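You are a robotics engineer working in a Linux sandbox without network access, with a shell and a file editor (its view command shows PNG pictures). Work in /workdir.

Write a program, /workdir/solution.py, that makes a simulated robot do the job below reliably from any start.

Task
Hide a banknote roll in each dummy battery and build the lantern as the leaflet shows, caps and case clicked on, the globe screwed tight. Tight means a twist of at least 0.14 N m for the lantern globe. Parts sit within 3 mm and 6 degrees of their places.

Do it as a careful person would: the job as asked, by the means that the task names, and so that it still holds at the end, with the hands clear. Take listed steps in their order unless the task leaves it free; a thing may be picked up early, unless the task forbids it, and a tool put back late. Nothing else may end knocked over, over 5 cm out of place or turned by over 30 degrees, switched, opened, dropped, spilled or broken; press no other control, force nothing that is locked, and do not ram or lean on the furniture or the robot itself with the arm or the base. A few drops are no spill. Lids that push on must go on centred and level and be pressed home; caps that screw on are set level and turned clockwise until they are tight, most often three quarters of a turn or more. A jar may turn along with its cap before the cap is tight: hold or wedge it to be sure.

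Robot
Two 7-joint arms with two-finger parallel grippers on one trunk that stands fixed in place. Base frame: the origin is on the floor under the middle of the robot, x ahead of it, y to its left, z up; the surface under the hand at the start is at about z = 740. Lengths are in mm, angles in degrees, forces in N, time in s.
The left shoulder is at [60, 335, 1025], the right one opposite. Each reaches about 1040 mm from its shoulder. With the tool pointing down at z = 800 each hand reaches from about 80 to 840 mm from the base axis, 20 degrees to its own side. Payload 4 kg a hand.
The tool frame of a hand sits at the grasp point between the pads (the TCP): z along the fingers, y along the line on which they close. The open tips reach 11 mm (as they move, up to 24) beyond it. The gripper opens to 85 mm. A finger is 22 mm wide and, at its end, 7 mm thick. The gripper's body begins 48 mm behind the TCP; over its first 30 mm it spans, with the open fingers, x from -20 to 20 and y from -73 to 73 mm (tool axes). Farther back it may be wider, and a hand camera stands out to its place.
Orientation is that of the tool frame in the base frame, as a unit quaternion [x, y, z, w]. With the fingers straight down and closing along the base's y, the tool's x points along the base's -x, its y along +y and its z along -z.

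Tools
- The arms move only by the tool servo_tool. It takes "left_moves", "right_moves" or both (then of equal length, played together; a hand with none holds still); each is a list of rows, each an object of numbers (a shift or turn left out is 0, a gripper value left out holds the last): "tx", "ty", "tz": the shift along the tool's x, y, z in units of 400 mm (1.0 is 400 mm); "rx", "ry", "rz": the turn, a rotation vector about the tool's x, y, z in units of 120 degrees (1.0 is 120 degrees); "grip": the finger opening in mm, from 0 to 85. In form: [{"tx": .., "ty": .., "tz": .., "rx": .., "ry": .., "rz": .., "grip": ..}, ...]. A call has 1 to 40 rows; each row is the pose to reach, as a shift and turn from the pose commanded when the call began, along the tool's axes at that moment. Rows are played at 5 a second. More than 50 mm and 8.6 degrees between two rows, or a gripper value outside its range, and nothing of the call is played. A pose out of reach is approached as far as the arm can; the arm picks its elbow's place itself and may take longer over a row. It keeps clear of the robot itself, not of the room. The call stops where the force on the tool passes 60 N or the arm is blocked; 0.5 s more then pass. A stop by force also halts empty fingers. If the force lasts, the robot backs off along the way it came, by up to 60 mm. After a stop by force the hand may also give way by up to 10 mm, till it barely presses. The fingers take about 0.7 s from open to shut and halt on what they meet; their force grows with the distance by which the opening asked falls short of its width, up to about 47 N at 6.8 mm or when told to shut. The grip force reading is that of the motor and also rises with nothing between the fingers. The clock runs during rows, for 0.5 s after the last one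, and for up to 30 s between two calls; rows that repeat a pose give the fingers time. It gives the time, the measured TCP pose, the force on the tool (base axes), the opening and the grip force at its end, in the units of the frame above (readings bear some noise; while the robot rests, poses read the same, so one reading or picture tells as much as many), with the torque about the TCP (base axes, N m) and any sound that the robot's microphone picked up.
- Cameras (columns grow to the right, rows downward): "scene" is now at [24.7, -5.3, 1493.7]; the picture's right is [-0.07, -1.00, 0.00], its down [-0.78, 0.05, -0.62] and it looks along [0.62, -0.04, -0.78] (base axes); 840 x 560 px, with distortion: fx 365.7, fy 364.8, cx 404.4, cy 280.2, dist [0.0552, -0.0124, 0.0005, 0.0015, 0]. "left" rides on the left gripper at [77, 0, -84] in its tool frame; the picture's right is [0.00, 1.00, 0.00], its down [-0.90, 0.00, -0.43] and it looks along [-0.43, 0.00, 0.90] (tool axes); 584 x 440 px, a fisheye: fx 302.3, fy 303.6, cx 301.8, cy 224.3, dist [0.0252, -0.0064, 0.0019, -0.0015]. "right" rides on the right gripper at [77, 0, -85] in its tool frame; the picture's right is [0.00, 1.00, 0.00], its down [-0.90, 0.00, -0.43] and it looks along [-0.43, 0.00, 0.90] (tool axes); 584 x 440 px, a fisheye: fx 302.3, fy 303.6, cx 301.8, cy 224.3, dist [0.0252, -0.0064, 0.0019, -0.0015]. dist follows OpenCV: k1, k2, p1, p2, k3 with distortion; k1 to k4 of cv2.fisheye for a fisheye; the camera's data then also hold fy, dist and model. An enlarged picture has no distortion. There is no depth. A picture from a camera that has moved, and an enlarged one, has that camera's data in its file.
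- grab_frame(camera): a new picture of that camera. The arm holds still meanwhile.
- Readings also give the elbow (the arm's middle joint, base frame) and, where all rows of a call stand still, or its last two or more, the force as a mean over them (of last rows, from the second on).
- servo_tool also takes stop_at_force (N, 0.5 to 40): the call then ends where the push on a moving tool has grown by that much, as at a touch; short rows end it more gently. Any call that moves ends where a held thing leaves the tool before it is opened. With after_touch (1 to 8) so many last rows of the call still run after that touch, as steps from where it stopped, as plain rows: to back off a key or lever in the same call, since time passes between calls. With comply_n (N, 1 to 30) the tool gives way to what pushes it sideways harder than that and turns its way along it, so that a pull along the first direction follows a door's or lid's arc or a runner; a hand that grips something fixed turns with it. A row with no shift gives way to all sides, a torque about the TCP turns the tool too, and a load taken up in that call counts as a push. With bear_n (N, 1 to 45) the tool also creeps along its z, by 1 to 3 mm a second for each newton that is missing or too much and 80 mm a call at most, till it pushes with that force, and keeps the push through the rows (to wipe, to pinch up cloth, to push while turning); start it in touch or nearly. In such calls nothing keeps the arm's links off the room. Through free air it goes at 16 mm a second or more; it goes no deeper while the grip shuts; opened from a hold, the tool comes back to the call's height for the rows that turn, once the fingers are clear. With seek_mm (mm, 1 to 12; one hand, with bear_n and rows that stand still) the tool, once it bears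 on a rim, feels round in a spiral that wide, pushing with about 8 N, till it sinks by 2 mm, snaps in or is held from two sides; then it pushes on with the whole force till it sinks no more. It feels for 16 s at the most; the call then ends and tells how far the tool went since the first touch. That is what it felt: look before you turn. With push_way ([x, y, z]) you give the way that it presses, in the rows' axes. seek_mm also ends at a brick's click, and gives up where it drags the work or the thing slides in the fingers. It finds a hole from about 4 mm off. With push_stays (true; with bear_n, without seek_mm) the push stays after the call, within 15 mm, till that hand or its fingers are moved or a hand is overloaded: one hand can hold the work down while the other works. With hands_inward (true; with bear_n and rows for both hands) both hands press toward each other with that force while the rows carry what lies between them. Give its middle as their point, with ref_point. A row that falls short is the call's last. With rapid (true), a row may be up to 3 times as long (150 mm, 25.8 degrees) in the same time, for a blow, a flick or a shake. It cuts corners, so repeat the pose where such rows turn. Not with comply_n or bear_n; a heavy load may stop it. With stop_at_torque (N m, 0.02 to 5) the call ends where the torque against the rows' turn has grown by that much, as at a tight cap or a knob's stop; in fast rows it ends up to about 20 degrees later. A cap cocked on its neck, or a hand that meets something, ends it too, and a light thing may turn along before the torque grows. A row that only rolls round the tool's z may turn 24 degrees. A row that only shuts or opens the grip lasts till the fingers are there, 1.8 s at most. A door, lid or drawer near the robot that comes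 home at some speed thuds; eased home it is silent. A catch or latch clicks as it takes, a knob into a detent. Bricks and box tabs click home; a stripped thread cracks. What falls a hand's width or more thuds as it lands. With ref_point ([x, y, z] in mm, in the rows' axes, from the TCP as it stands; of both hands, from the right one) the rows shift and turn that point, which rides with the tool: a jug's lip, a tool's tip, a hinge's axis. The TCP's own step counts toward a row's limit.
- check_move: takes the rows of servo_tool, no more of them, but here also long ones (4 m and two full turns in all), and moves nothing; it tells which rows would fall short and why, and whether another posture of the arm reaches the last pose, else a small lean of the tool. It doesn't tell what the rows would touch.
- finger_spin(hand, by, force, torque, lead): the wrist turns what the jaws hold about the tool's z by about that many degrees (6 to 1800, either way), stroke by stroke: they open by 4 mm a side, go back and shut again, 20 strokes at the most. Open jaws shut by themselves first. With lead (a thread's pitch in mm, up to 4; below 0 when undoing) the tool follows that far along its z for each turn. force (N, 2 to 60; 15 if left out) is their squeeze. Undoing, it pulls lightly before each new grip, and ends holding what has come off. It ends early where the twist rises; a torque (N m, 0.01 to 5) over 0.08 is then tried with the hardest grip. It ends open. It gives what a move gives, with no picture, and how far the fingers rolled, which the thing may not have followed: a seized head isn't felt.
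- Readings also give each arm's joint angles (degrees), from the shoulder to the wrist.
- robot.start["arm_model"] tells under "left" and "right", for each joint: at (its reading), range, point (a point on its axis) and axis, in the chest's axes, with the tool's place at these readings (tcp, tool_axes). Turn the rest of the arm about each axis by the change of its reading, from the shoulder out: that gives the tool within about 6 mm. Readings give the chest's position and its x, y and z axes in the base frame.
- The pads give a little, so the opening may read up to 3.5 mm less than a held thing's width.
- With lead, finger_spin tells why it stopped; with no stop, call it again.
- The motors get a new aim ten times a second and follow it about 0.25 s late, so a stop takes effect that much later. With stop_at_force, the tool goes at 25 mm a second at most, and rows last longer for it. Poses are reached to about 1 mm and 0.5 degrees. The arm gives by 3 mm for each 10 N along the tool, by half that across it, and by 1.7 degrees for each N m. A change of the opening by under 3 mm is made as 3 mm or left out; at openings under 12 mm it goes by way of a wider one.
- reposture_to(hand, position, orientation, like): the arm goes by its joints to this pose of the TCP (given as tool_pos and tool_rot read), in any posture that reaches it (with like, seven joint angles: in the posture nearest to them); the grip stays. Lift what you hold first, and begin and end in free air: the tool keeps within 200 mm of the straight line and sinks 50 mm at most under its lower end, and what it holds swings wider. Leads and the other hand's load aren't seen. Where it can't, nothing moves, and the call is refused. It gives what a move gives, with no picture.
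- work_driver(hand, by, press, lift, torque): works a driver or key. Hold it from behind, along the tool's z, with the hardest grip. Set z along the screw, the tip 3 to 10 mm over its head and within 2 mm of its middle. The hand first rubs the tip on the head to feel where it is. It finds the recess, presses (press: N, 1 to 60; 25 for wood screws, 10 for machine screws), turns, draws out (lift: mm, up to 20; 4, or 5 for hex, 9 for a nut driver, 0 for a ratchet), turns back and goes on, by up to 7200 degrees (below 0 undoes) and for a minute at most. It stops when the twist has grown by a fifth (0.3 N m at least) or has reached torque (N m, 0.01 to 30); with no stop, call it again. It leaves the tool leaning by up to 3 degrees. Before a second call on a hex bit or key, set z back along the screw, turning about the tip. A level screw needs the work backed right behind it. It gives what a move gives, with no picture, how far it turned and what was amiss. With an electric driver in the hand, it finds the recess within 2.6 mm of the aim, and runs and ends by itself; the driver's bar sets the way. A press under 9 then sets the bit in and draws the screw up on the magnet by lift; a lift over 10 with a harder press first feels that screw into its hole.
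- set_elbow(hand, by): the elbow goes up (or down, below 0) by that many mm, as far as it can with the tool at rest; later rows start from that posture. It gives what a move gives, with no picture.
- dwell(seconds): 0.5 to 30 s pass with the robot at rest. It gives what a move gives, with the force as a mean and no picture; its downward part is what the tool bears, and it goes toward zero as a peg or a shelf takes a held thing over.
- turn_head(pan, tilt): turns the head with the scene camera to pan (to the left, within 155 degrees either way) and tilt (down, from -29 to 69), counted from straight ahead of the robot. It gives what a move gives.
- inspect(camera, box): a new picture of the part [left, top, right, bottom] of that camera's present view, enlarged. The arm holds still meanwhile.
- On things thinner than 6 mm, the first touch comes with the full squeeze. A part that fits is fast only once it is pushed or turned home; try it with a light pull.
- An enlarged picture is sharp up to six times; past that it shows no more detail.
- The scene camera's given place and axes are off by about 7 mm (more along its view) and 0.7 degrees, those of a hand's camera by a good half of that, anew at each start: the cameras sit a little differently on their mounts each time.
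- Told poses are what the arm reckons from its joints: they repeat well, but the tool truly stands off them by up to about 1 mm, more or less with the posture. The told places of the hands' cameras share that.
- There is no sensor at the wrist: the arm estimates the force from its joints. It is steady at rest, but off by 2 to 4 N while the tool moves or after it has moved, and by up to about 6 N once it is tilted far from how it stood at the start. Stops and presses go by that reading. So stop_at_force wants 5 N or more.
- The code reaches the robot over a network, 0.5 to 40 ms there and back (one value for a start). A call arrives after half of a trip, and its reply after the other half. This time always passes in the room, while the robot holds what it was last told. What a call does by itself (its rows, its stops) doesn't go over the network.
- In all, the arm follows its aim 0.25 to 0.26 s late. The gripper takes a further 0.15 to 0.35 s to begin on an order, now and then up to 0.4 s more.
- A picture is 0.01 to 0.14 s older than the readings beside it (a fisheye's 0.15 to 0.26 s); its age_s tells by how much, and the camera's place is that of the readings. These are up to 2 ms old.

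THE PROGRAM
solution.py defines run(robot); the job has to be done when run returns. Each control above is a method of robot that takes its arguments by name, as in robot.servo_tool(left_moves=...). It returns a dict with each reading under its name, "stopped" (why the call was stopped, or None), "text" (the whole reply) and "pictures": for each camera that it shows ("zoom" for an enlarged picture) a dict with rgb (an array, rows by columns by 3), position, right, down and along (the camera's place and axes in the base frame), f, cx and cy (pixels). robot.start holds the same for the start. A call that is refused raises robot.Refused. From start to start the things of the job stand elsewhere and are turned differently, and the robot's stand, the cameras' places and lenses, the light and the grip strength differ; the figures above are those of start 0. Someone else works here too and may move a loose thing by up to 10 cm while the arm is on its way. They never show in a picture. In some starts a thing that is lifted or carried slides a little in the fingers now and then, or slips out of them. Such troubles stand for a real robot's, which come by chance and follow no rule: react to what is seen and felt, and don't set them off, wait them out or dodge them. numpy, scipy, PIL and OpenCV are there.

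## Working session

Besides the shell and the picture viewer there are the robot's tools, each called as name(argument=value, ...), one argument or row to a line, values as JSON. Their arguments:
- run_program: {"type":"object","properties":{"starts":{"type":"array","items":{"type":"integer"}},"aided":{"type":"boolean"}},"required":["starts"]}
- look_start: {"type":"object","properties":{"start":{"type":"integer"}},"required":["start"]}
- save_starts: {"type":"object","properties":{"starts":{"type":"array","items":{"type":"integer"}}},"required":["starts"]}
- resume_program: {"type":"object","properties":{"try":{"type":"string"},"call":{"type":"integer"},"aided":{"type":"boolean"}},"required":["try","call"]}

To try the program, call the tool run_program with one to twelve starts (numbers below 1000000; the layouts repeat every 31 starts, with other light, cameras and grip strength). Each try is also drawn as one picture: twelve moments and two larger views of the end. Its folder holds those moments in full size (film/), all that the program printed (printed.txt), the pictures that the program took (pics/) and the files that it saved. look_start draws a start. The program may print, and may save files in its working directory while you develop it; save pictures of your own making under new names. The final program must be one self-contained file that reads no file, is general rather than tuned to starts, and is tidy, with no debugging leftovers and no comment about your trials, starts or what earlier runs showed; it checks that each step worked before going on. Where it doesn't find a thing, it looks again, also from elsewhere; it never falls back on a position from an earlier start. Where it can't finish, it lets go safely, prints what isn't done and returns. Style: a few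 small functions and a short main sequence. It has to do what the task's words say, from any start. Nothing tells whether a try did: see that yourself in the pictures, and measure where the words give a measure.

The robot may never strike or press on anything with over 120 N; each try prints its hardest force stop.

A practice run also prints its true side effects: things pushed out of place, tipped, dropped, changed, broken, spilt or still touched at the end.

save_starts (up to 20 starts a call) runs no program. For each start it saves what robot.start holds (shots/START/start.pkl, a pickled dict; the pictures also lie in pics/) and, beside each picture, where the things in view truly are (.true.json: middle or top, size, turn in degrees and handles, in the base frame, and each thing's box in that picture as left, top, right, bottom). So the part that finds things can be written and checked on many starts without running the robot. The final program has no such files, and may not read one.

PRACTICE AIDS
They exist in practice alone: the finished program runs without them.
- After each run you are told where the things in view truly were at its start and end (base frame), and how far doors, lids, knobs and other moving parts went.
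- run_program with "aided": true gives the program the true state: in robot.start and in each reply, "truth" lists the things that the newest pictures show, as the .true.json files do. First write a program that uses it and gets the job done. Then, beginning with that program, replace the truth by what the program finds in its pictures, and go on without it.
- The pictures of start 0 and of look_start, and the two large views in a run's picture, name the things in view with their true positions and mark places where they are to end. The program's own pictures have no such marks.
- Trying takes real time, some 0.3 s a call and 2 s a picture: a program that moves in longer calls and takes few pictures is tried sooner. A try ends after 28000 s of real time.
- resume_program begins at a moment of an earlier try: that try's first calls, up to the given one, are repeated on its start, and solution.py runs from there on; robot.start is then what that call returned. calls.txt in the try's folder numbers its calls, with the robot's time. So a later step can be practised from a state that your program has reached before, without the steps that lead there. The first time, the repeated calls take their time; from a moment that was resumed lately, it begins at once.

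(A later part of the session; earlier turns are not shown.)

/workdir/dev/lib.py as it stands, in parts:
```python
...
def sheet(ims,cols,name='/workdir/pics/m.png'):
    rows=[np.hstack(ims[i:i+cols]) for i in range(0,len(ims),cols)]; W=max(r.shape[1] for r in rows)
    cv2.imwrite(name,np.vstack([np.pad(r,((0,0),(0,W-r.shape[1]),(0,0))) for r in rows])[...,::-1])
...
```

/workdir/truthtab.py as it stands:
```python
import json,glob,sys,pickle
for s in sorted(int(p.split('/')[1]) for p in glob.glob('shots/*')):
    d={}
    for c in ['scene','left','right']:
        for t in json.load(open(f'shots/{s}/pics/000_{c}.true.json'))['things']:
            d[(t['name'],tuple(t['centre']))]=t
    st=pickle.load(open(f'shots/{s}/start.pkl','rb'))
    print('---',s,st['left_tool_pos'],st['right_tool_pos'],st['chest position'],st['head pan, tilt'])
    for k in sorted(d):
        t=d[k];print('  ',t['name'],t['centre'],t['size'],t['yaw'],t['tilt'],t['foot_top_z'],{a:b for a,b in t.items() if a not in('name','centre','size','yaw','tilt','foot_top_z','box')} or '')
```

View /workdir/pics/m.png

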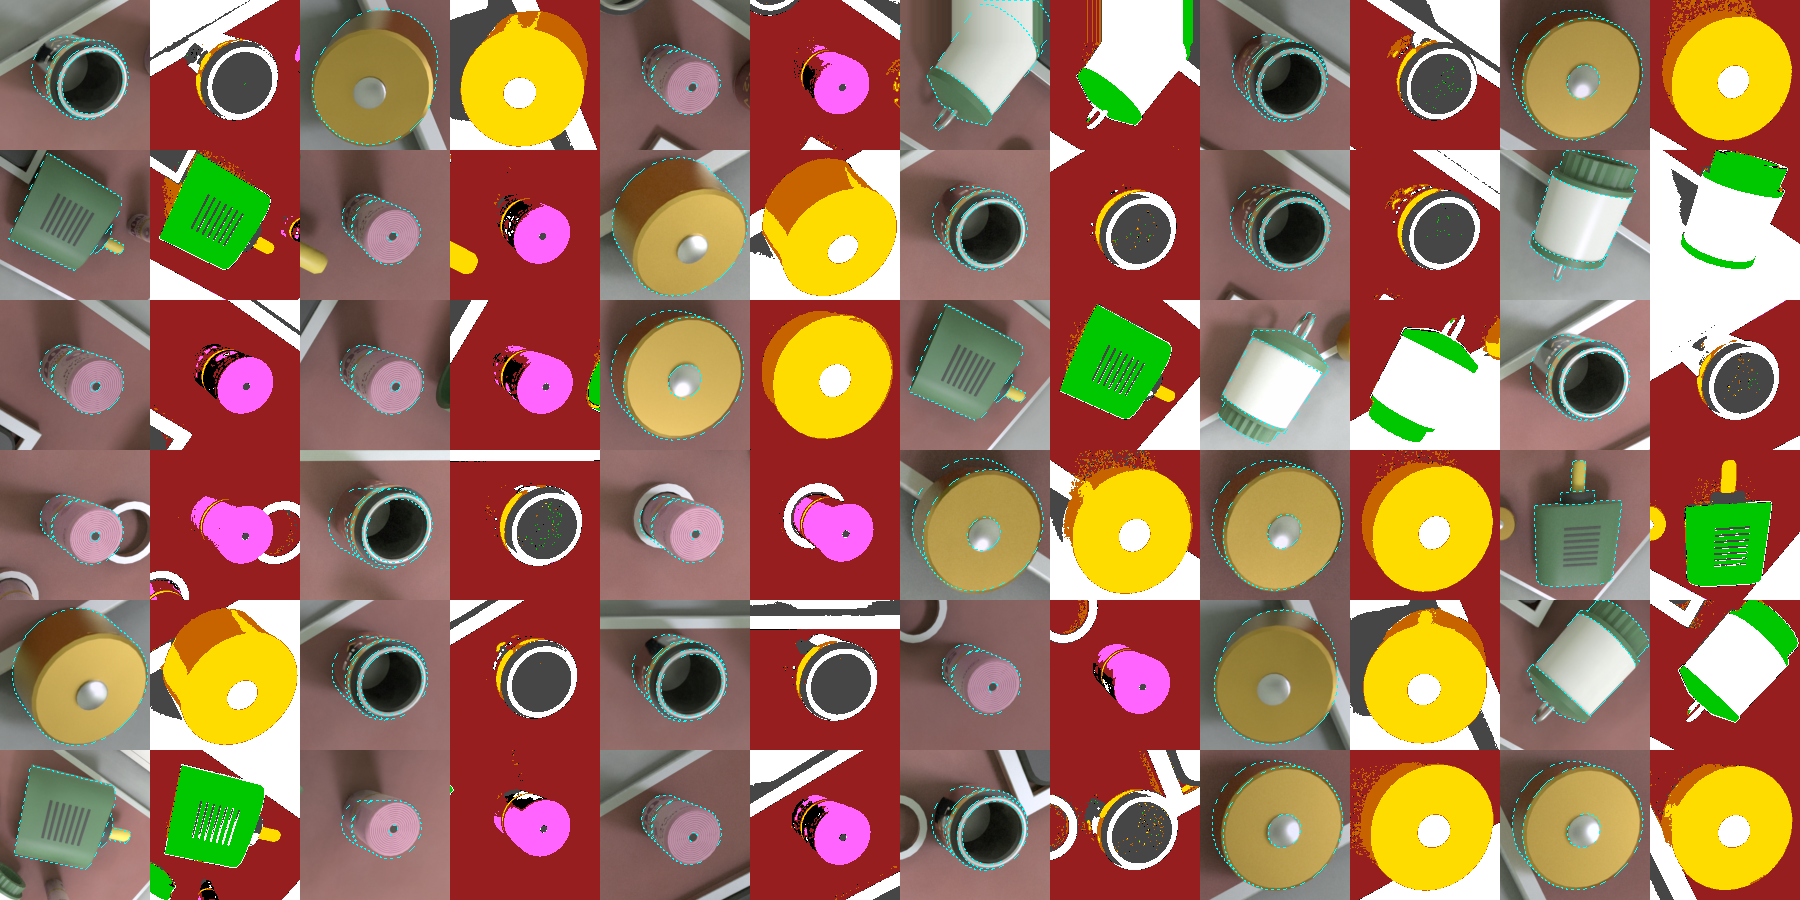

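```bash
cd /workdir && ls . src dev runs && cat src/1_geometry.py src/2_parts.py
```

```text
.:
dev
mont.py
pics
runs
shots
solution.py
src
start0
truthtab.py

dev:
base.py
cal0.pkl
col.py
collect.py
lib.py
meas.py
meas2.py
meas3.py
tv.py

runs:
002_start0
003_start0
004_start0
005_start0
006_start0
007_start0
008_start0
009_start0
010_start0
011_start1
011_start2
011_start5
011_start7
012_start1
012_start12
012_start17
012_start19
012_start7
012_start8

src:
1_geometry.py
2_parts.py
3_arm.py
4_vision.py
"""Builds the lantern of the leaflet: batteries, banknote rolls, caps, case, globe.

Lengths are in mm, angles in degrees, poses are 4x4 matrices. A part's frame has its origin in the middle of its
underside and z along its axis. The frame of the bench lies on the jig that holds the lantern's foot.
"""
from dataclasses import dataclass
from functools import cached_property, lru_cache
from itertools import product

import cv2
import numpy as np
from numpy.linalg import inv, norm
from scipy.optimize import least_squares, minimize
from scipy.spatial.transform import Rotation


class Setback(Exception):
    """A step did not work."""


# ---------------------------------------------------------------- poses

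def shift(x=0, y=0, z=0):
    pose = np.eye(4)
    pose[:3, 3] = x, y, z
    return pose


def turn(x=0, y=0, z=0):
    """The pose that turns by a rotation vector."""
    pose = np.eye(4)
    pose[:3, :3] = cv2.Rodrigues(np.radians([x, y, z]))[0]
    return pose


def rotvec(pose):
    return Rotation.from_matrix(pose[:3, :3]).as_rotvec(degrees=True)


def placed(point, pose):
    """The orientation of pose, at point."""
    return shift(*(point - pose[:3, 3])) @ pose


def apply(pose, points):
    return np.asarray(points) @ pose[:3, :3].T + pose[:3, 3]


def unit(vector):
    return vector / norm(vector)


def tilt(pose):
    return np.degrees(np.arccos(np.clip(pose[2, 2], -1, 1)))


def heading(pose):
    """The turn about the vertical that takes the base's y to the pose's y."""
    return np.degrees(np.arctan2(-pose[0, 1], pose[1, 1]))


def downward(yaw, lean=0):
    return turn(z=yaw) @ turn(y=180 + lean)


UP = np.array([0.0, 0.0, 1.0])


# ---------------------------------------------------------------- parts

PALE, DARK, GREEN, GOLD, PINK, BRASS, RED = range(1, 8)
TABLE, BOARD = -16, -8                       # heights in the bench frame


def outline(z, radius, flat_y=0, flat_x=0):
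    """A level circle, drawn out into a rounded rectangle by the flats."""
    angles = np.radians(np.concatenate([np.linspace(a, a + 90, 10) for a in (0, 90, 180, 270)]))
    corners = np.repeat([[1, 1], [-1, 1], [-1, -1], [1, -1]], 10, axis=0) * [flat_x, flat_y]
    return np.c_[corners + radius * np.c_[np.cos(angles), np.sin(angles)], np.full(len(angles), z)]


@dataclass(eq=False)
class Kind:
    name: str
    colour: int          # the colour by which it is spotted
    pieces: list         # colour, (z, radius, flats) of the lower outline, the same of the upper one

    @cached_property
    def hulls(self):
        return np.array([np.vstack([outline(*piece[1]), outline(*piece[-1])]) for piece in self.pieces])

    @cached_property
    def length(self):
        return self.hulls[..., 2].max()

    @cached_property
    def radius(self):
        return self.hulls[..., 0].max()

    @cached_property
    def reach(self):
        return norm(self.hulls - [0, 0, self.length / 2], axis=2).max()


@dataclass(eq=False)
class Thing:
    kind: Kind
    pose: np.ndarray

    @property
    def middle(self):
        return apply(self.pose, [0, 0, self.kind.length / 2])


JIG = Kind("jig", PALE, [(PALE, (0, 0, 62.5, 44.5)), (DARK, (0.01, 0, 55, 37))])
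BATTERY = Kind("battery", GOLD, [
    (DARK, (0, 17), (41, 17)), (GOLD, (41, 17), (48, 17)), (DARK, (48, 17), (51, 17)), (DARK, (51, 15), (58, 15)),
    (PALE, (58.01, 15)), (DARK, (58.02, 13))])
ROLL = Kind("banknote roll", PINK, [
    (DARK, (-0.01, 1.8)), (PINK, (0, 12), (31, 12)), (GOLD, (31, 12), (34, 12)), (PINK, (34, 12), (65, 12)),
    (DARK, (65.01, 1.8))])
CAP = Kind("cap", GOLD, [(BRASS, (0, 17), (19, 17)), (GOLD, (19, 17), (20, 16)), (PALE, (20.5, 4.5), (22, 4))])
CASE = Kind("case", GREEN, [
    (GREEN, (0, 23.5, 19.5), (80, 23.5, 19.5)), (DARK, (80, 16), (90, 16)), (GOLD, (90, 6), (116, 5.5))])
GLOBE = Kind("globe", GREEN, [
    (GREEN, (0, 23), (12, 23)), (GREEN, (12, 27.2), (15, 27.2)), (PALE, (15, 27.2), (58, 27.2)),
    (GREEN, (58, 28.6), (63, 28.6)), (GREEN, (63, 28.6), (71, 11)), (PALE, (71, 2.5), (87, 2.5))])
PARTS = BATTERY, ROLL, CAP, CASE, GLOBE
```

```bash
cd /workdir && cat src/3_arm.py src/4_vision.py
```

```text
# ---------------------------------------------------------------- arms

class Arm:
    UPPER_ARM, FOREARM, HAND = 420.8, 314.4, 309.5

    def __init__(self, robot, name):
        self.robot, self.name, self.reply = robot, name, robot.start
        self.side = 1 if name == "left" else -1
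        self.middle_yaw = 180 - 35 * self.side
        self.home = shift(430, 400 * self.side, 1000) @ downward(self.middle_yaw)

    def reading(self, name):
        return self.reply[f"{self.name}_{name}"]

    @property
    def pose(self):
        return shift(*self.reading("tool_pos")) @ turn(*Rotation.from_quat(self.reading("tool_rot")).as_rotvec(True))

    def yaw(self, pose):
        """The heading of a tool pose, counted within the wrist's range."""
        return (heading(pose) - self.middle_yaw + 180) % 360 - 180 + self.middle_yaw

    def posture(self, pose):
        """Joint angles that reach pose with the elbow up and a little outward; None if it is out of reach."""
        wrist = apply(pose, [0, 0, -self.HAND]) - [60, 330 * self.side, 1025]
        span, way = norm(wrist), unit(wrist)
        if not 275 < span < 726:
            return None
        above = unit(UP - way * way[2])
        along = (self.UPPER_ARM ** 2 - self.FOREARM ** 2 + span ** 2) / (2 * span * self.UPPER_ARM)
        upper = along * way + np.sqrt(1 - along ** 2) * unit(above + 0.45 * self.side * np.cross(above, way))
        hinge = unit(np.cross(upper, way))
        shoulder = np.c_[np.cross(hinge, upper), hinge, upper]
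        elbow = np.degrees(np.arccos(upper @ unit(wrist - self.UPPER_ARM * upper)))
        hand = (shoulder @ turn(y=elbow)[:3, :3]).T @ (pose @ turn(z=180))[:3, :3]
        first, last = Rotation.from_matrix([shoulder, hand]).as_euler("ZYZ", degrees=True)
        return np.r_[first, elbow, last] * [-self.side, 1, self.side, 1, self.side, 1, self.side]

    def strain(self, pose):
        """About 0 for an easy pose, 1 or more near the joints' ends, infinite beyond them."""
        joints = self.posture(pose)
        if joints is None:
            return np.inf
        used = np.abs(np.r_[joints[3:], self.yaw(pose)] - [75, 0, 62, 0, self.middle_yaw]) / [68, 140, 52, 160, 150]
        return np.inf if used.max() > 1 else np.sum(used ** 4)

    def line(self, start, end, step=40):
        """Poses from start to end, each within one row of the last, turning the way that the wrist can."""
        swing = self.yaw(end) - self.yaw(start)
        rest = rotvec(inv(turn(z=swing) @ start) @ end)
        way = end[:3, 3] - start[:3, 3]
        count = int(max(norm(way) / step, norm(swing * start[2, :3] + rest) / 7, np.hypot(swing, norm(rest)) / 7)) + 1
        return [placed(start[:3, 3] + t * way, turn(z=t * swing) @ start @ turn(*t * rest))
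                for t in np.arange(1, count + 1) / count]

    def rows(self, poses):
        rows, last, back = [], np.zeros(3), inv(self.pose)
        for pose in poses:
            step = back @ pose
            angle = rotvec(step)
            last = angle - 360 * unit(angle) if norm(angle - last) > 180 else angle
            rows.append(dict(zip(("tx", "ty", "tz", "rx", "ry", "rz"), np.r_[step[:3, 3] / 400, last / 120].tolist())))
        return {f"{self.name}_moves": rows}

    def can_follow(self, poses):
        every = len(poses) // 40 + 1
        return "fall short" not in self.robot.check_move(**self.rows(poses[::-every][::-1]))["text"]

    def follow(self, poses, **options):
        """Plays the poses; False if the robot stopped on the way."""
        for first in range(0, len(poses), 40):
            self.reply = self.robot.servo_tool(**self.rows(poses[first:first + 40]), **options)
            if self.reply["stopped"]:
                return False
        return True

    def move(self, pose, step=40, **options):
        return self.follow(self.line(self.pose, pose, step), **options)

    def reposture(self, pose):
        joints = self.posture(pose)
        if joints is None:
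            raise Setback("a pose is out of reach")
        self.reply = self.robot.reposture_to(hand=self.name, position=pose[:3, 3].tolist(), like=joints.tolist(),
                                             orientation=Rotation.from_matrix(pose[:3, :3]).as_quat().tolist())

    def grip(self, opening):
        self.reply = self.robot.servo_tool(**{f"{self.name}_moves": [{"grip": opening}]})


# ---------------------------------------------------------------- seeing

def told_pose(picture):
    pose = np.eye(4)
    pose[:3] = np.transpose([picture[key] for key in ("right", "down", "along", "position")])
    return pose


def colour_votes(rgb):
    """For each colour and pixel a vote from -1 (not that colour) to 1."""
    red, green, blue = cv2.split(np.log(rgb + 4))
    warm, cool, light = red - green, blue - green, rgb.max(axis=2)
    grey = np.minimum(0.2 - np.abs(warm), cool + 0.3) / 0.06
    margins = {
        PALE: [grey, (light - 55) / 15],
        DARK: [(48 - light) / 15 + 2 * grey.clip(0, 1), (warm + 0.2) / 0.06, (cool + 0.4) / 0.1, (0.33 - warm) / 0.1],
        GREEN: [(-0.17 - warm) / 0.06, (-0.12 - cool) / 0.06],
        GOLD: [(-0.33 - cool) / 0.12, (warm + 0.1) / 0.06, (0.6 - warm) / 0.15],
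        PINK: [(warm - 0.1) / 0.06, (cool - 0.03) / 0.05],
        BRASS: [(-0.27 - cool) / 0.12, (warm + 0.1) / 0.06],
        RED: [(warm - 0.25) / 0.06, (0.03 - cool) / 0.05, (cool + 0.27) / 0.1]}
    return np.stack([0 * warm] + [np.min(margins[colour], axis=0).clip(-1, 1) for colour in sorted(margins)])


class View:
    """An undistorted picture, with the colour votes of its pixels."""

    def __init__(self, rgb, lens, pose):
        self.rgb, self.lens, self.pose = rgb, lens, pose
        self.votes = colour_votes(rgb)
        self.matrix = lens @ inv(pose)[:3]

    def project(self, points):
        pixels = apply(self.matrix, points)
        return pixels[..., :2] / pixels[..., 2:]

    def cast(self, pixels, height):
        """Where the rays through pixels come down to a height."""
        rays = np.insert(np.asarray(pixels, float), 2, 1, axis=-1) @ inv(self.matrix[:, :3]).T
        return self.pose[:3, 3] + rays * (height - self.pose[2, 3]) / rays[..., 2:]

    def crop(self, point, radius, size):
        """A small square view of what lies within radius of point."""
        scale = size / 2 * apply(inv(self.pose), point)[2] / (radius * self.lens[0, 0])
        warp = np.diag([scale, scale, 1])
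        warp[:2, 2] = size / 2 - scale * self.project(point)
        smooth = cv2.GaussianBlur(self.rgb, (0, 0), 0.4 / scale)
        return View(cv2.warpAffine(smooth, warp[:2], (size, size), borderMode=cv2.BORDER_REPLICATE),
                    warp @ self.lens, self.pose)

    def draw(self, thing):
        """The colour that each pixel would have from the thing; 0 beside it."""
        hulls = thing.kind.hulls
        pixels = (16 * self.project(apply(thing.pose, hulls))).round().astype(np.int32)
        eye = (self.pose[:3, 3] - thing.pose[:3, 3]) @ thing.pose[:3, 2]
        image = np.zeros(self.rgb.shape[:2], np.uint8)
        for piece in np.argsort(np.minimum(eye - hulls[:, 0, 2], hulls[:, -1, 2] - eye)):
            cv2.fillConvexPoly(image, cv2.convexHull(pixels[piece]), thing.kind.pieces[piece][0], shift=4)
        return image

    def support(self, thing):
        """The votes of the pixels that the thing would cover."""
        image = self.draw(thing).ravel()
        covered = np.flatnonzero(image)
        return self.votes.reshape(len(self.votes), -1)[image[covered], covered]

    def learn(self, thing):
        """Adapts the votes to the colours that this picture has on the thing and around it."""
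        image = self.draw(thing)
        red, green, blue = cv2.split(np.log(self.rgb + 4))
        codes = np.stack([(red + green - 3) * 3.5, (red - green + 0.7) * 14, (blue - green + 1.6) * 14], axis=2)
        codes = codes.astype(int).clip(0, 31) @ [1024, 32, 1]
        for colour in np.unique(image[image > 0]):
            inside = image == colour
            around = cv2.dilate(inside.astype(np.uint8), np.ones((21, 21))) > inside
            own, other = (np.bincount(codes[mask], minlength=32 ** 3) / mask.sum() for mask in (inside, around))
            self.votes[colour] = 0.3 * self.votes[colour] + 0.7 * ((own - other) / (own + other + 1e-3))[codes]


def score(thing, views):
    return sum(view.support(thing).sum() for view in views)


def agreement(thing, views):
    """From -1 (the pictures show nothing of the thing) to 1."""
    return np.concatenate([view.support(thing) for view in views] + [[-1]]).mean()


def fit(thing, views, steps, axes=np.eye(4), effort=40):
    """Moves a thing to where it best matches the views. steps: the first steps along and about axes, 0 to hold."""
    pivot = placed(thing.middle, axes)
    local, moves = inv(pivot) @ thing.pose, np.diag(steps)[np.nonzero(steps)]

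    def moved(amounts):
        move = amounts @ moves
        return Thing(thing.kind, pivot @ shift(*move[:3]) @ turn(*move[3:]) @ local)

    simplex = np.eye(len(moves) + 1, len(moves), -1)
    options = dict(initial_simplex=simplex, maxfev=effort * len(moves), xatol=0.02, fatol=np.inf)
    return moved(minimize(lambda x: -score(moved(x), views), simplex[0], method="Nelder-Mead", options=options).x)


def resting_poses(kind):
    """The ways in which a part can rest with its middle over the origin."""
    lying = shift(-kind.length / 2, 0, kind.radius) @ turn(y=90)
    return [np.eye(4), shift(z=kind.length) @ turn(y=180)] + [turn(z=a) @ lying for a in range(0, 360, 45)] + (
        [turn(z=60), turn(z=120)] if kind is CASE else [])


def refine(thing, views, steps, axes=np.eye(4)):
    for size, scale in (100, 1), (200, 0.4), (300, 0.15):
        crops = [view.crop(thing.middle, 1.15 * thing.kind.reach + 4, size) for view in views]
        for crop in crops if size > 100 else []:
            crop.learn(thing)
        for sign in 1, -0.6:
            thing = fit(thing, crops, sign * scale * np.array(steps), axes)
    return thing
```

```bash
cd /workdir && cat dev/base.py && cat dev/collect.py && cat dev/lib.py dev/tv.py
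```

```text
import numpy as np, cv2, pickle
from scipy.spatial.transform import Rotation as Rot
np.set_printoptions(precision=2, suppress=True, linewidth=160)
def pose(p, R):
    T=np.eye(4); T[:3,:3]=R; T[:3,3]=p; return T
def rot(ax, deg): return Rot.from_euler(ax, deg, degrees=True).as_matrix()
DOWN=np.diag([-1.,1,-1])
def down(yaw=0, lean=0): return rot('z',yaw)@DOWN@rot('y',lean)
class Arm:
    def __init__(s, robot, name):
        s.robot, s.name, s.last = robot, name, robot.start
    def get(s,k): return s.last[f'{s.name}_{k}']
    @property
    def T(s): return pose(s.get('tool_pos'), Rot.from_quat(s.get('tool_rot')).as_matrix())
    def rows(s, T, grip=None, step=40, turn=8, rest=0):
        D=np.linalg.inv(s.T)@T
        t=D[:3,3]; r=Rot.from_matrix(D[:3,:3]).as_rotvec(degrees=True)
        n=int(max(1,np.ceil(np.linalg.norm(t)/step),np.ceil(np.linalg.norm(r)/turn)))
        rows=[dict(zip(('tx','ty','tz','rx','ry','rz'),map(float,np.r_[t/400,r/120]*min(1,(i+1)/n)))) for i in range(n+rest)]
        if grip is not None:
            for w in rows: w['grip']=grip
        return rows
    def go(s, T, grip=None, step=40, turn=8, rest=0, **kw):
        s.last=s.robot.servo_tool(**{s.name+'_moves':s.rows(T,grip,step,turn,rest)},**kw)
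        s.say('go',T)
        return s.last
    def say(s,what,T=None):
        e='' if T is None else f'err {s.T[:3,3]-T[:3,3]} {np.degrees(Rot.from_matrix(s.T[:3,:3].T@T[:3,:3]).magnitude()):.2f}'
        extra=[l for l in s.last['text'].split('\n') if not l.startswith(('left_','right_','chest','head','time','left joints','right joints'))]
        print(what,s.name,s.last['time'],s.T[:3,3],e,'F',s.get('ft_force'),'M',s.get('ft_torque'),'w',s.get('grip_width'),s.get('grip_force'),'q',np.round(s.get('joint angles')).astype(int),extra)
    def grip(s,w):
        s.last=s.robot.servo_tool(**{s.name+'_moves':[{'grip':w}]}); s.say('grip'); return s.get('grip_width')
    def shift(s,d,**kw):
        T=s.T.copy(); T[:3,3]+=d; return s.go(T,**kw)
    def pic(s): 
        r=s.robot.grab_frame(camera=s.name); return r
    def zoom(s,box): return s.robot.inspect(camera=s.name,box=box)
def lookat(p, dist, yaw, lean):
    R=down(yaw,lean); a=np.radians(20)
    ptool=np.array([77,0,-84.])+dist*np.array([-np.sin(a),0,np.cos(a)])
    return pose(np.array(p)-R@ptool,R)
def proj(pic,P):
    P=np.atleast_2d(P)-pic['position']; c=P@np.array([pic['right'],pic['down'],pic['along']]).T
    r=np.hypot(c[:,0],c[:,1]); th=np.arctan2(r,c[:,2]); k=pic['dist']
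    d=th*(1+k[0]*th**2+k[1]*th**4+k[2]*th**6+k[3]*th**8)/r
    return np.c_[pic['f']*c[:,0]*d+pic['cx'],pic['fy']*c[:,1]*d+pic['cy']]
def zoom_at(A,p,rad):
    p0=A.robot.start['pictures'][A.name]
    T0=pose(A.robot.start[A.name+'_tool_pos'],Rot.from_quat(A.robot.start[A.name+'_tool_rot']).as_matrix())
    q=(T0@np.linalg.inv(A.T)@np.r_[p,1])[:3]
    u,v=proj(p0,q)[0]; h=max(30,302*rad/np.linalg.norm(q-p0['position']))
    r=A.zoom([int(max(0,u-h)),int(max(0,v-h)),int(min(584,u+h)),int(min(440,v+h))])
    z=dict(r['pictures']['zoom']); z['T']=A.T; z['hand']=A.name
    return z
def unit(v): return np.asarray(v,float)/np.linalg.norm(v)
def posture(side, T, swivel):
    S=np.array([60,330*side,1025.]); W=T[:3,3]-309.5*T[:3,2]-S
    d=np.linalg.norm(W); a,b=420.8,314.4
    if not 250<d<733: return None
    u=W/d; up=unit(np.array([0,0,1])-u*u[2]); out=side*np.cross(up,u)
    al=(a*a-b*b+d*d)/(2*d)
    E=al*u+np.sqrt(a*a-al*al)*(np.cos(np.radians(swivel))*up+np.sin(np.radians(swivel))*out)
    y=unit(np.cross(E,W)); z=E/a; R3=np.c_[np.cross(y,z),y,z]
    q4=np.degrees(np.arccos(z@(W-E)/b))
    q=np.r_[Rot.from_matrix(R3).as_euler('ZYZ',degrees=True),q4,Rot.from_matrix((R3@rot('y',q4)).T@T[:3,:3]@rot('z',180)).as_euler('ZYZ',degrees=True)]
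    return q*[-side,1,side,1,side,1,side]
def jump(A,T,swivel=25):
    q=posture(1 if A.name=='left' else -1,T,swivel)
    try:
        A.last=A.robot.reposture_to(hand=A.name,position=T[:3,3].tolist(),orientation=Rot.from_matrix(T[:3,:3]).as_quat().tolist(),like=q.tolist())
    except A.robot.Refused as e:
        print('REFUSED',e)
    print('like',np.round(q)); A.say('jump',T)
class Arm2(Arm):
    def __init__(s,robot,name):
        super().__init__(robot,name); s.aim=s.T
    def rows(s,T,grip=None,step=40,turn=8,rest=0):
        D=np.linalg.inv(s.aim)@T
        t=D[:3,3]; r=Rot.from_matrix(D[:3,:3]).as_rotvec(degrees=True)
        n=int(max(1,np.ceil(np.linalg.norm(t)/step),np.ceil(np.linalg.norm(r)/turn)))
        rows=[dict(zip(('tx','ty','tz','rx','ry','rz'),map(float,np.r_[t/400,r/120]*min(1,(i+1)/n)))) for i in range(n+rest)]
        if grip is not None:
            for w in rows: w['grip']=grip
        return rows
    def go(s,T,*a,**kw):
        r=super().go(T,*a,**kw)
        s.aim=s.T if r['stopped'] or 'bear_n' in kw or 'comply_n' in kw else T
        return r
    def shift(s,d,**kw):
        T=s.aim.copy(); T[:3,3]+=d; return s.go(T,**kw)
    def jump(s,T,sw=25):
        jump(s,T,sw); s.aim=T
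    def still(s,n=3,**kw):
        s.last=s.robot.servo_tool(**{s.name+'_moves':[{'tx':0}]*n},**kw); s.say('still'); s.aim=s.T
def truth(r,*names):
    for t in r['truth']:
        if any(n in t['name'] for n in names): print('   TRUTH',t['name'],t['centre'],t['yaw'],t['tilt'],t['foot_top_z'])
def tip(w): return 57.15*np.sqrt(1-((w/2-5.2)/57.15)**2)-32.8
def _say(s,what,T=None):
    e='' if T is None else f'err {s.T[:3,3]-T[:3,3]}'
    extra=[l[:150] if 'stopped in' not in l else l[27:70] for l in s.last['text'].split('\n') if not l.startswith(('left_','right_','chest','head','time','left joints','right joints'))]
    print(what,s.name[0],s.last['time'],s.T[:3,3],e,'F',s.get('ft_force'),s.last.get(s.name+'_mean force',''),'w',s.get('grip_width'),np.round(s.get('joint angles')).astype(int) if what=='jump' else '',extra or '')
Arm.say=_say
def restart(robot):
    r=robot.dwell(seconds=0.5); r['pictures']={}
    for h in ('left','right'): r['pictures'][h]=robot.grab_frame(camera=h)['pictures'][h]
    robot.start=r
import pickle
def told(p):
    T=np.eye(4); T[:3]=np.array([p[k] for k in('right','down','along','position')]).T; return T
def zoom(robot,name,campose,point,radius):
    L=robot.start['pictures'][name]; h,w=L['rgb'].shape[:2]
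    c=apply(inv(campose),point)+radius*np.array([[-1,-1,0],[1,1,0],[-1,1,0],[1,-1,0],[0,1,0],[1,0,0],[0,-1,0],[-1,0,0]])
    u=c[:,:2]/c[:,2:]
    if L['model']=='fisheye':
        r=norm(u,axis=1,keepdims=True); u=u*np.arctan(r)/r
    u=np.clip(u*L['f']+[L['cx'],L['cy']],0,[w,h])
    r=robot.inspect(camera=name,box=np.r_[u.min(0),u.max(0)].round().tolist())
    z=dict(r['pictures']['zoom']); z['truth']=r['truth']; z['cam']=name; return z
def run(robot):
    arms=[Arm(robot,n) for n in('left','right')]
    mount={a.name:inv(a.pose)@told(robot.start['pictures'][a.name]) for a in arms}
    D=[]
    for a in arms:
        a.move(a.home); a.reposture(a.home)
    robot.turn_head(pan=0,tilt=55)
    r=robot.grab_frame(camera='scene'); S=told(r['pictures']['scene'])
    th=robot.start['truth']; foot=np.array([t for t in th if 'foot' in t['name']][0]['centre'])
    D.append(dict(zoom(robot,'scene',S,[530,0,740],np.array([600,300,0])),tag='wide'))
    D.append(dict(zoom(robot,'scene',S,foot-[40,0,0],np.array([370,200,0])),tag='board'))
    D.append(dict(zoom(robot,'scene',S,foot,100),tag='jig'))
    def go(a,T):
        p=a.line(a.pose,T)
        if a.can_follow(p): a.follow(p+[T])
        else: print('reposture'); a.reposture(T)
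    def look(a,p,yaw,lean,side,rad,tag):
        T=shift(*p)@downward(yaw,lean)@shift(-45,side,-135)
        go(a,T); D.append(dict(zoom(robot,a.name,a.pose@mount[a.name],p,rad),tag=tag,at=p))
    for a in arms:
        for y,l in ((-80,0),(0,25),(90,0)):
            look(a,foot-[0,0,9],a.middle_yaw+y*a.side,l,0,0+90,'jig') if a.strain(shift(*foot)@downward(a.middle_yaw+y*a.side,l)@shift(-45,0,-126))<9 else print('no cal view',a.name,y)
        for t in sorted(th,key=lambda t:abs(t['centre'][1])):
            p=np.array(t['centre'])
            if (p[1]>0)==(a.side>0) and t['name'].split()[-1] in('battery','cap','roll','case','globe'):
                k=t['name'].split()[-1]
                yaw=min(range(0,360,30),key=lambda y:sum(a.strain(shift(*p)@downward(y)@shift(-45,s,-135)) for s in(-55,55)))
                for s in(-55,55): look(a,p,yaw,0,s,{'case':90,'globe':70,'cap':40}.get(k,50),k)
        go(a,a.home)
    for z in D: z['rgb']=cv2.imencode('.png',z['rgb'])[1]
    pickle.dump((robot.start['pictures'],th,D),open('D.pkl','wb'))
import glob,pickle,time,sys
for f in sorted(glob.glob('/workdir/src/*.py')): exec(compile(open(f).read(),f,'exec'))
np.set_printoptions(precision=2,suppress=True,linewidth=170)
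PAL=np.array([[0,0,0],[255,255,255],[70,70,70],[0,200,0],[255,220,0],[255,100,255],[200,100,0],[150,30,30]],np.uint8)
def overlay(view,things,size=None):
    im=(255*(view.rgb/255).clip(0,1)**.7).astype(np.uint8).copy()
    for t in things:
        d=view.draw(t); e=(d!=np.roll(d,1,0))|(d!=np.roll(d,1,1)); e&=(np.indices(e.shape).sum(0)//3%2==0); im[e]=(0,255,255)
    return im if size is None else cv2.resize(im,(size,size))
def classes(view):
    v=view.votes.copy(); v[BRASS]-=.01; return PAL[v.argmax(0)]
def sheet(ims,cols,name='/workdir/pics/m.png'):
    rows=[np.hstack(ims[i:i+cols]) for i in range(0,len(ims),cols)]; W=max(r.shape[1] for r in rows)
    cv2.imwrite(name,np.vstack([np.pad(r,((0,0),(0,W-r.shape[1]),(0,0))) for r in rows])[...,::-1])
KIND={'battery':BATTERY,'roll':ROLL,'cap':CAP,'case':CASE,'globe':GLOBE}
exec(open('/workdir/dev/lib.py').read())
def gains(rgb):
    p=rgb.reshape(-1,3)[::3]+4.; l=np.log(p/p[:,1:2]); m=(l[:,0]>.25)&(l[:,0]<.6)&(abs(l[:,2]+.2)<.2)&(p[:,1]>35)
    return np.exp([.42,0,-.05]-np.median(l[m],0)).astype(np.float32)
def mk(z,g,corr=np.eye(4)):
    return View(cv2.imdecode(z['rgb'],1)*g[z['cam']],np.array([[z['f'],0,z['cx']],[0,z['f'],z['cy']],[0,0,1]]),told_pose(z)@corr)
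ims=[]
for f in sorted(glob.glob('runs/01[12]*/D.pkl')):
    pics,th,D=pickle.load(open(f,'rb')); g={k:gains(p['rgb']) for k,p in pics.items()}
    print(f,g); corr={}
    for h in('left','right'):
        V=[mk(z,g) for z in D if z['tag']=='jig' and z['cam']==h]; at=[z for z in D if z['tag']=='jig'][-1]['at']
        C=JIG.hulls[0,:40:10]; obs=[]
        for v in V:
            t=fit(Thing(JIG,shift(*at)),[v.crop(at,100,80)],[4,4,0,0,0,2]); t=refine(t,[v],[2,2,4,1,1,1]); obs.append(v.project(apply(t.pose,C)))
        def res(x):
            r=[]
            for v,o in zip(V,obs):
                p=apply(v.lens@inv(v.pose@shift(*x[:3])@turn(*x[3:6]))[:3],apply(shift(*at+x[6:9])@turn(z=x[9]),C)); r.append((p[:,:2]/p[:,2:]-o).ravel()/2)
            return np.r_[np.concatenate(r),x[:3]/3,x[3:6]/.3,x[8]/.3]
        s=least_squares(res,np.zeros(10),diff_step=1e-3); corr[h]=shift(*s.x[:3])@turn(*s.x[3:6]); print(h,len(V),s.x,s.fun.std()*2)
    Z=[z for z in D if z['tag'] in KIND]
    for a,b in zip(Z[::2],Z[1::2]):
        V=[mk(z,g,corr[z['cam']]) for z in(a,b)]; k=KIND[a['tag']]; t0=time.time()
        tr=min([t for t in a['truth'] if t['name'].endswith(a['tag'])],key=lambda t:norm(t['centre']-a['at']))
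        at=np.array(tr['centre']); cr=[v.crop(at,k.reach+15,64) for v in V]
        c=[fit(Thing(k,shift(at[0]+2,at[1]-2,748)@p),cr,[4,4,0,0,0,15],effort=15) for p in resting_poses(k)]
        t=max(c,key=lambda t:score(t,cr)); t=refine(t,V,[3,3,3,6,6,6*(k is CASE)],t.pose)
        print('  ',k.name[:7],t.middle-at,'tilt %.1f/%d agree %.2f %.1fs'%(tilt(t.pose),tr['tilt'],agreement(t,V),time.time()-t0))
        c=V[0].crop(t.middle,k.reach*1.1,150); ims+=[overlay(c,[t]),classes(c)]
sheet(ims[:72],12)
```

View /workdir/start0/pics/000_scene.png

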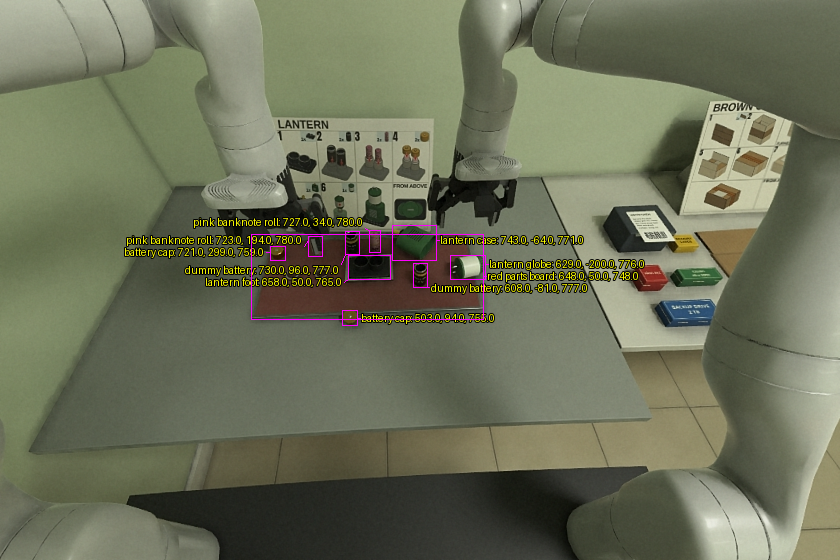

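```bash
cd /workdir && python3 -c "
exec(open('dev/lib.py').read())
pics,th,D=pickle.load(open('runs/012_start8/D.pkl','rb'))
for z in D[:3]: print(z['tag'],cv2.imdecode(z['rgb'],1).shape,z['f'])
a=cv2.imdecode(D[0]['rgb'],1);b=cv2.imdecode(D[1]['rgb'],1)
W=max(a.shape[1],b.shape[1])
sheet([a,b],1)
print(th[0],th[1])
"; tail -5 runs/008_start0/calls.txt; ls runs/008_start0 runs/010_start0; python3 truthtab.py | head -30
```

```text
wide (564, 840, 3) 646.7
board (564, 840, 3) 1039.3
jig (564, 840, 3) 2632.9
{'name': 'dummy battery', 'centre': [667.0, -122.0, 777.0], 'size': [34.0, 34.0, 58.0], 'yaw': 88.0, 'tilt': 0, 'foot_top_z': [748.0, 806.0]} {'name': 'pink banknote roll', 'centre': [587.0, -87.0, 780.0], 'size': [24.0, 24.0, 65.0], 'yaw': 43.0, 'tilt': 0, 'foot_top_z': [748.0, 813.0]}
62 114.9 s inspect
63 117.8 s servo_tool
64 118.9 s servo_tool
65 120.0 s servo_tool
66 120.0 s inspect
runs/008_start0:
D.pkl
calls.txt
film
film.png
pics
printed.txt
solution.py

runs/010_start0:
D.pkl
calls.txt
film
film.png
pics
printed.txt
solution.py
--- 0 [433.2, 155.0, 1074.2] [522.3, -150.8, 1037.3] [-0.1, 0.0, 1024.8] [-3.8, 51.4]
   battery cap [503.0, 94.0, 755.0] [34.0, 34.0, 22.0] 64.0 16 [738.0, 771.0] 
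   battery cap [721.0, 299.0, 759.0] [34.0, 34.0, 22.0] 12.0 0 [748.0, 770.0] 
   dummy battery [608.0, -81.0, 777.0] [34.0, 34.0, 58.0] 168.0 0 [748.0, 806.0] 
   dummy battery [730.0, 96.0, 777.0] [34.0, 34.0, 58.0] -22.0 0 [748.0, 806.0] 
   lantern case [743.0, -64.0, 771.0] [86.0, 47.0, 116.0] 143.0 90 [748.0, 795.0] 
   lantern foot [658.0, 50.0, 765.0] [108.0, 72.0, 34.0] -90.0 0 [748.0, 782.0] 
   lantern globe [629.0, -200.0, 776.0] [57.0, 57.0, 87.0] -76.0 88 [746.0, 806.0] 
   pink banknote roll [723.0, 194.0, 780.0] [24.0, 24.0, 65.0] 87.0 0 [748.0, 813.0] 
   pink banknote roll [727.0, 34.0, 780.0] [24.0, 24.0, 65.0] -28.0 0 [748.0, 813.0] 
   red parts board [648.0, 50.0, 748.0] [560.0, 260.0, 16.0] -90.0 0 [740.0, 756.0] 
--- 1 [492.9, 228.3, 1064.9] [423.3, -179.8, 1063.6] [0.2, 0.1, 1025.0] [3.1, 51.0]
   battery cap [546.0, 215.0, 759.0] [34.0, 34.0, 22.0] -29.0 0 [748.0, 770.0] 
   battery cap [718.0, 241.0, 756.0] [34.0, 34.0, 22.0] -87.0 19 [740.0, 772.0] 
   dummy battery [624.0, 44.0, 777.0] [34.0, 34.0, 58.0] -106.0 0 [748.0, 806.0] 
   dummy battery [732.0, 126.0, 777.0] [34.0, 34.0, 58.0] -143.0 0 [748.0, 806.0] 
   lantern case [717.0, -174.0, 771.0] [86.0, 47.0, 116.0] 73.0 90 [748.0, 795.0] 
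   lantern foot [658.0, -50.0, 765.0] [108.0, 72.0, 34.0] -90.0 0 [748.0, 782.0] 
   lantern globe [523.0, -33.0, 775.0] [57.0, 57.0, 87.0] 145.0 90 [746.0, 804.0] 
   pink banknote roll [631.0, -174.0, 780.0] [24.0, 24.0, 65.0] 41.0 0 [748.0, 813.0] 
   pink banknote roll [753.0, -83.0, 780.0] [24.0, 24.0, 65.0] -134.0 0 [748.0, 813.0] 
   red parts board [648.0, -50.0, 748.0] [560.0, 260.0, 16.0] -90.0 0 [740.0, 756.0] 
--- 2 [510.1, 186.8, 1017.0] [480.4, -254.4, 1084.1] [0.0, -0.1, 1024.9] [-7.2, 52.8]
   battery cap [499.0, -103.0, 759.0] [34.0, 34.0, 22.0] 89.0 0 [748.0, 770.0] 
   battery cap [533.0, 187.0, 757.0] [34.0, 34.0, 22.0] -3.0 23 [740.0, 774.0] 
   dummy battery [708.0, -72.0, 777.0] [34.0, 34.0, 58.0] -60.0 0 [748.0, 806.0] 
   dummy battery [709.0, 34.0, 777.0] [34.0, 34.0, 58.0] 158.0 0 [748.0, 806.0] 
   lantern case [555.0, -225.0, 771.0] [86.0, 47.0, 116.0] 4.0 90 [748.0, 795.0] 
   lantern foot [608.0, -100.0, 765.0] [108.0, 72.0, 34.0] -90.0 0 [748.0, 782.0] 
   lantern globe [487.0, -39.0, 776.0] [57.0, 57.0, 87.0] 8.0 88 [746.0, 806.0] Traceback (most recent call last):
  File "/workdir/truthtab.py", line 10, in <module>
    t=d[k];print('  ',t['name'],t['centre'],t['size'],t['yaw'],t['tilt'],t['foot_top_z'],{a:b for a,b in t.items() if a not in('name','centre','size','yaw','tilt','foot_top_z','box')} or '')
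           ~~~~~^^^^^^^^^^^^^^^^^^^^^^^^^^^^^^^^^^^^^^^^^^^^^^^^^^^^^^^^^^^^^^^^^^^^^^^^^^^^^^^^^^^^^^^^^^^^^^^^^^^^^^^^^^^^^^^^^^^^^^^^^^^^^^^^^^^^^^^^^^^^^^^^^^^^^^^^^^^^^^^^^^^^^^^^^^^^^^
BrokenPipeError: [Errno 32] Broken pipe
```

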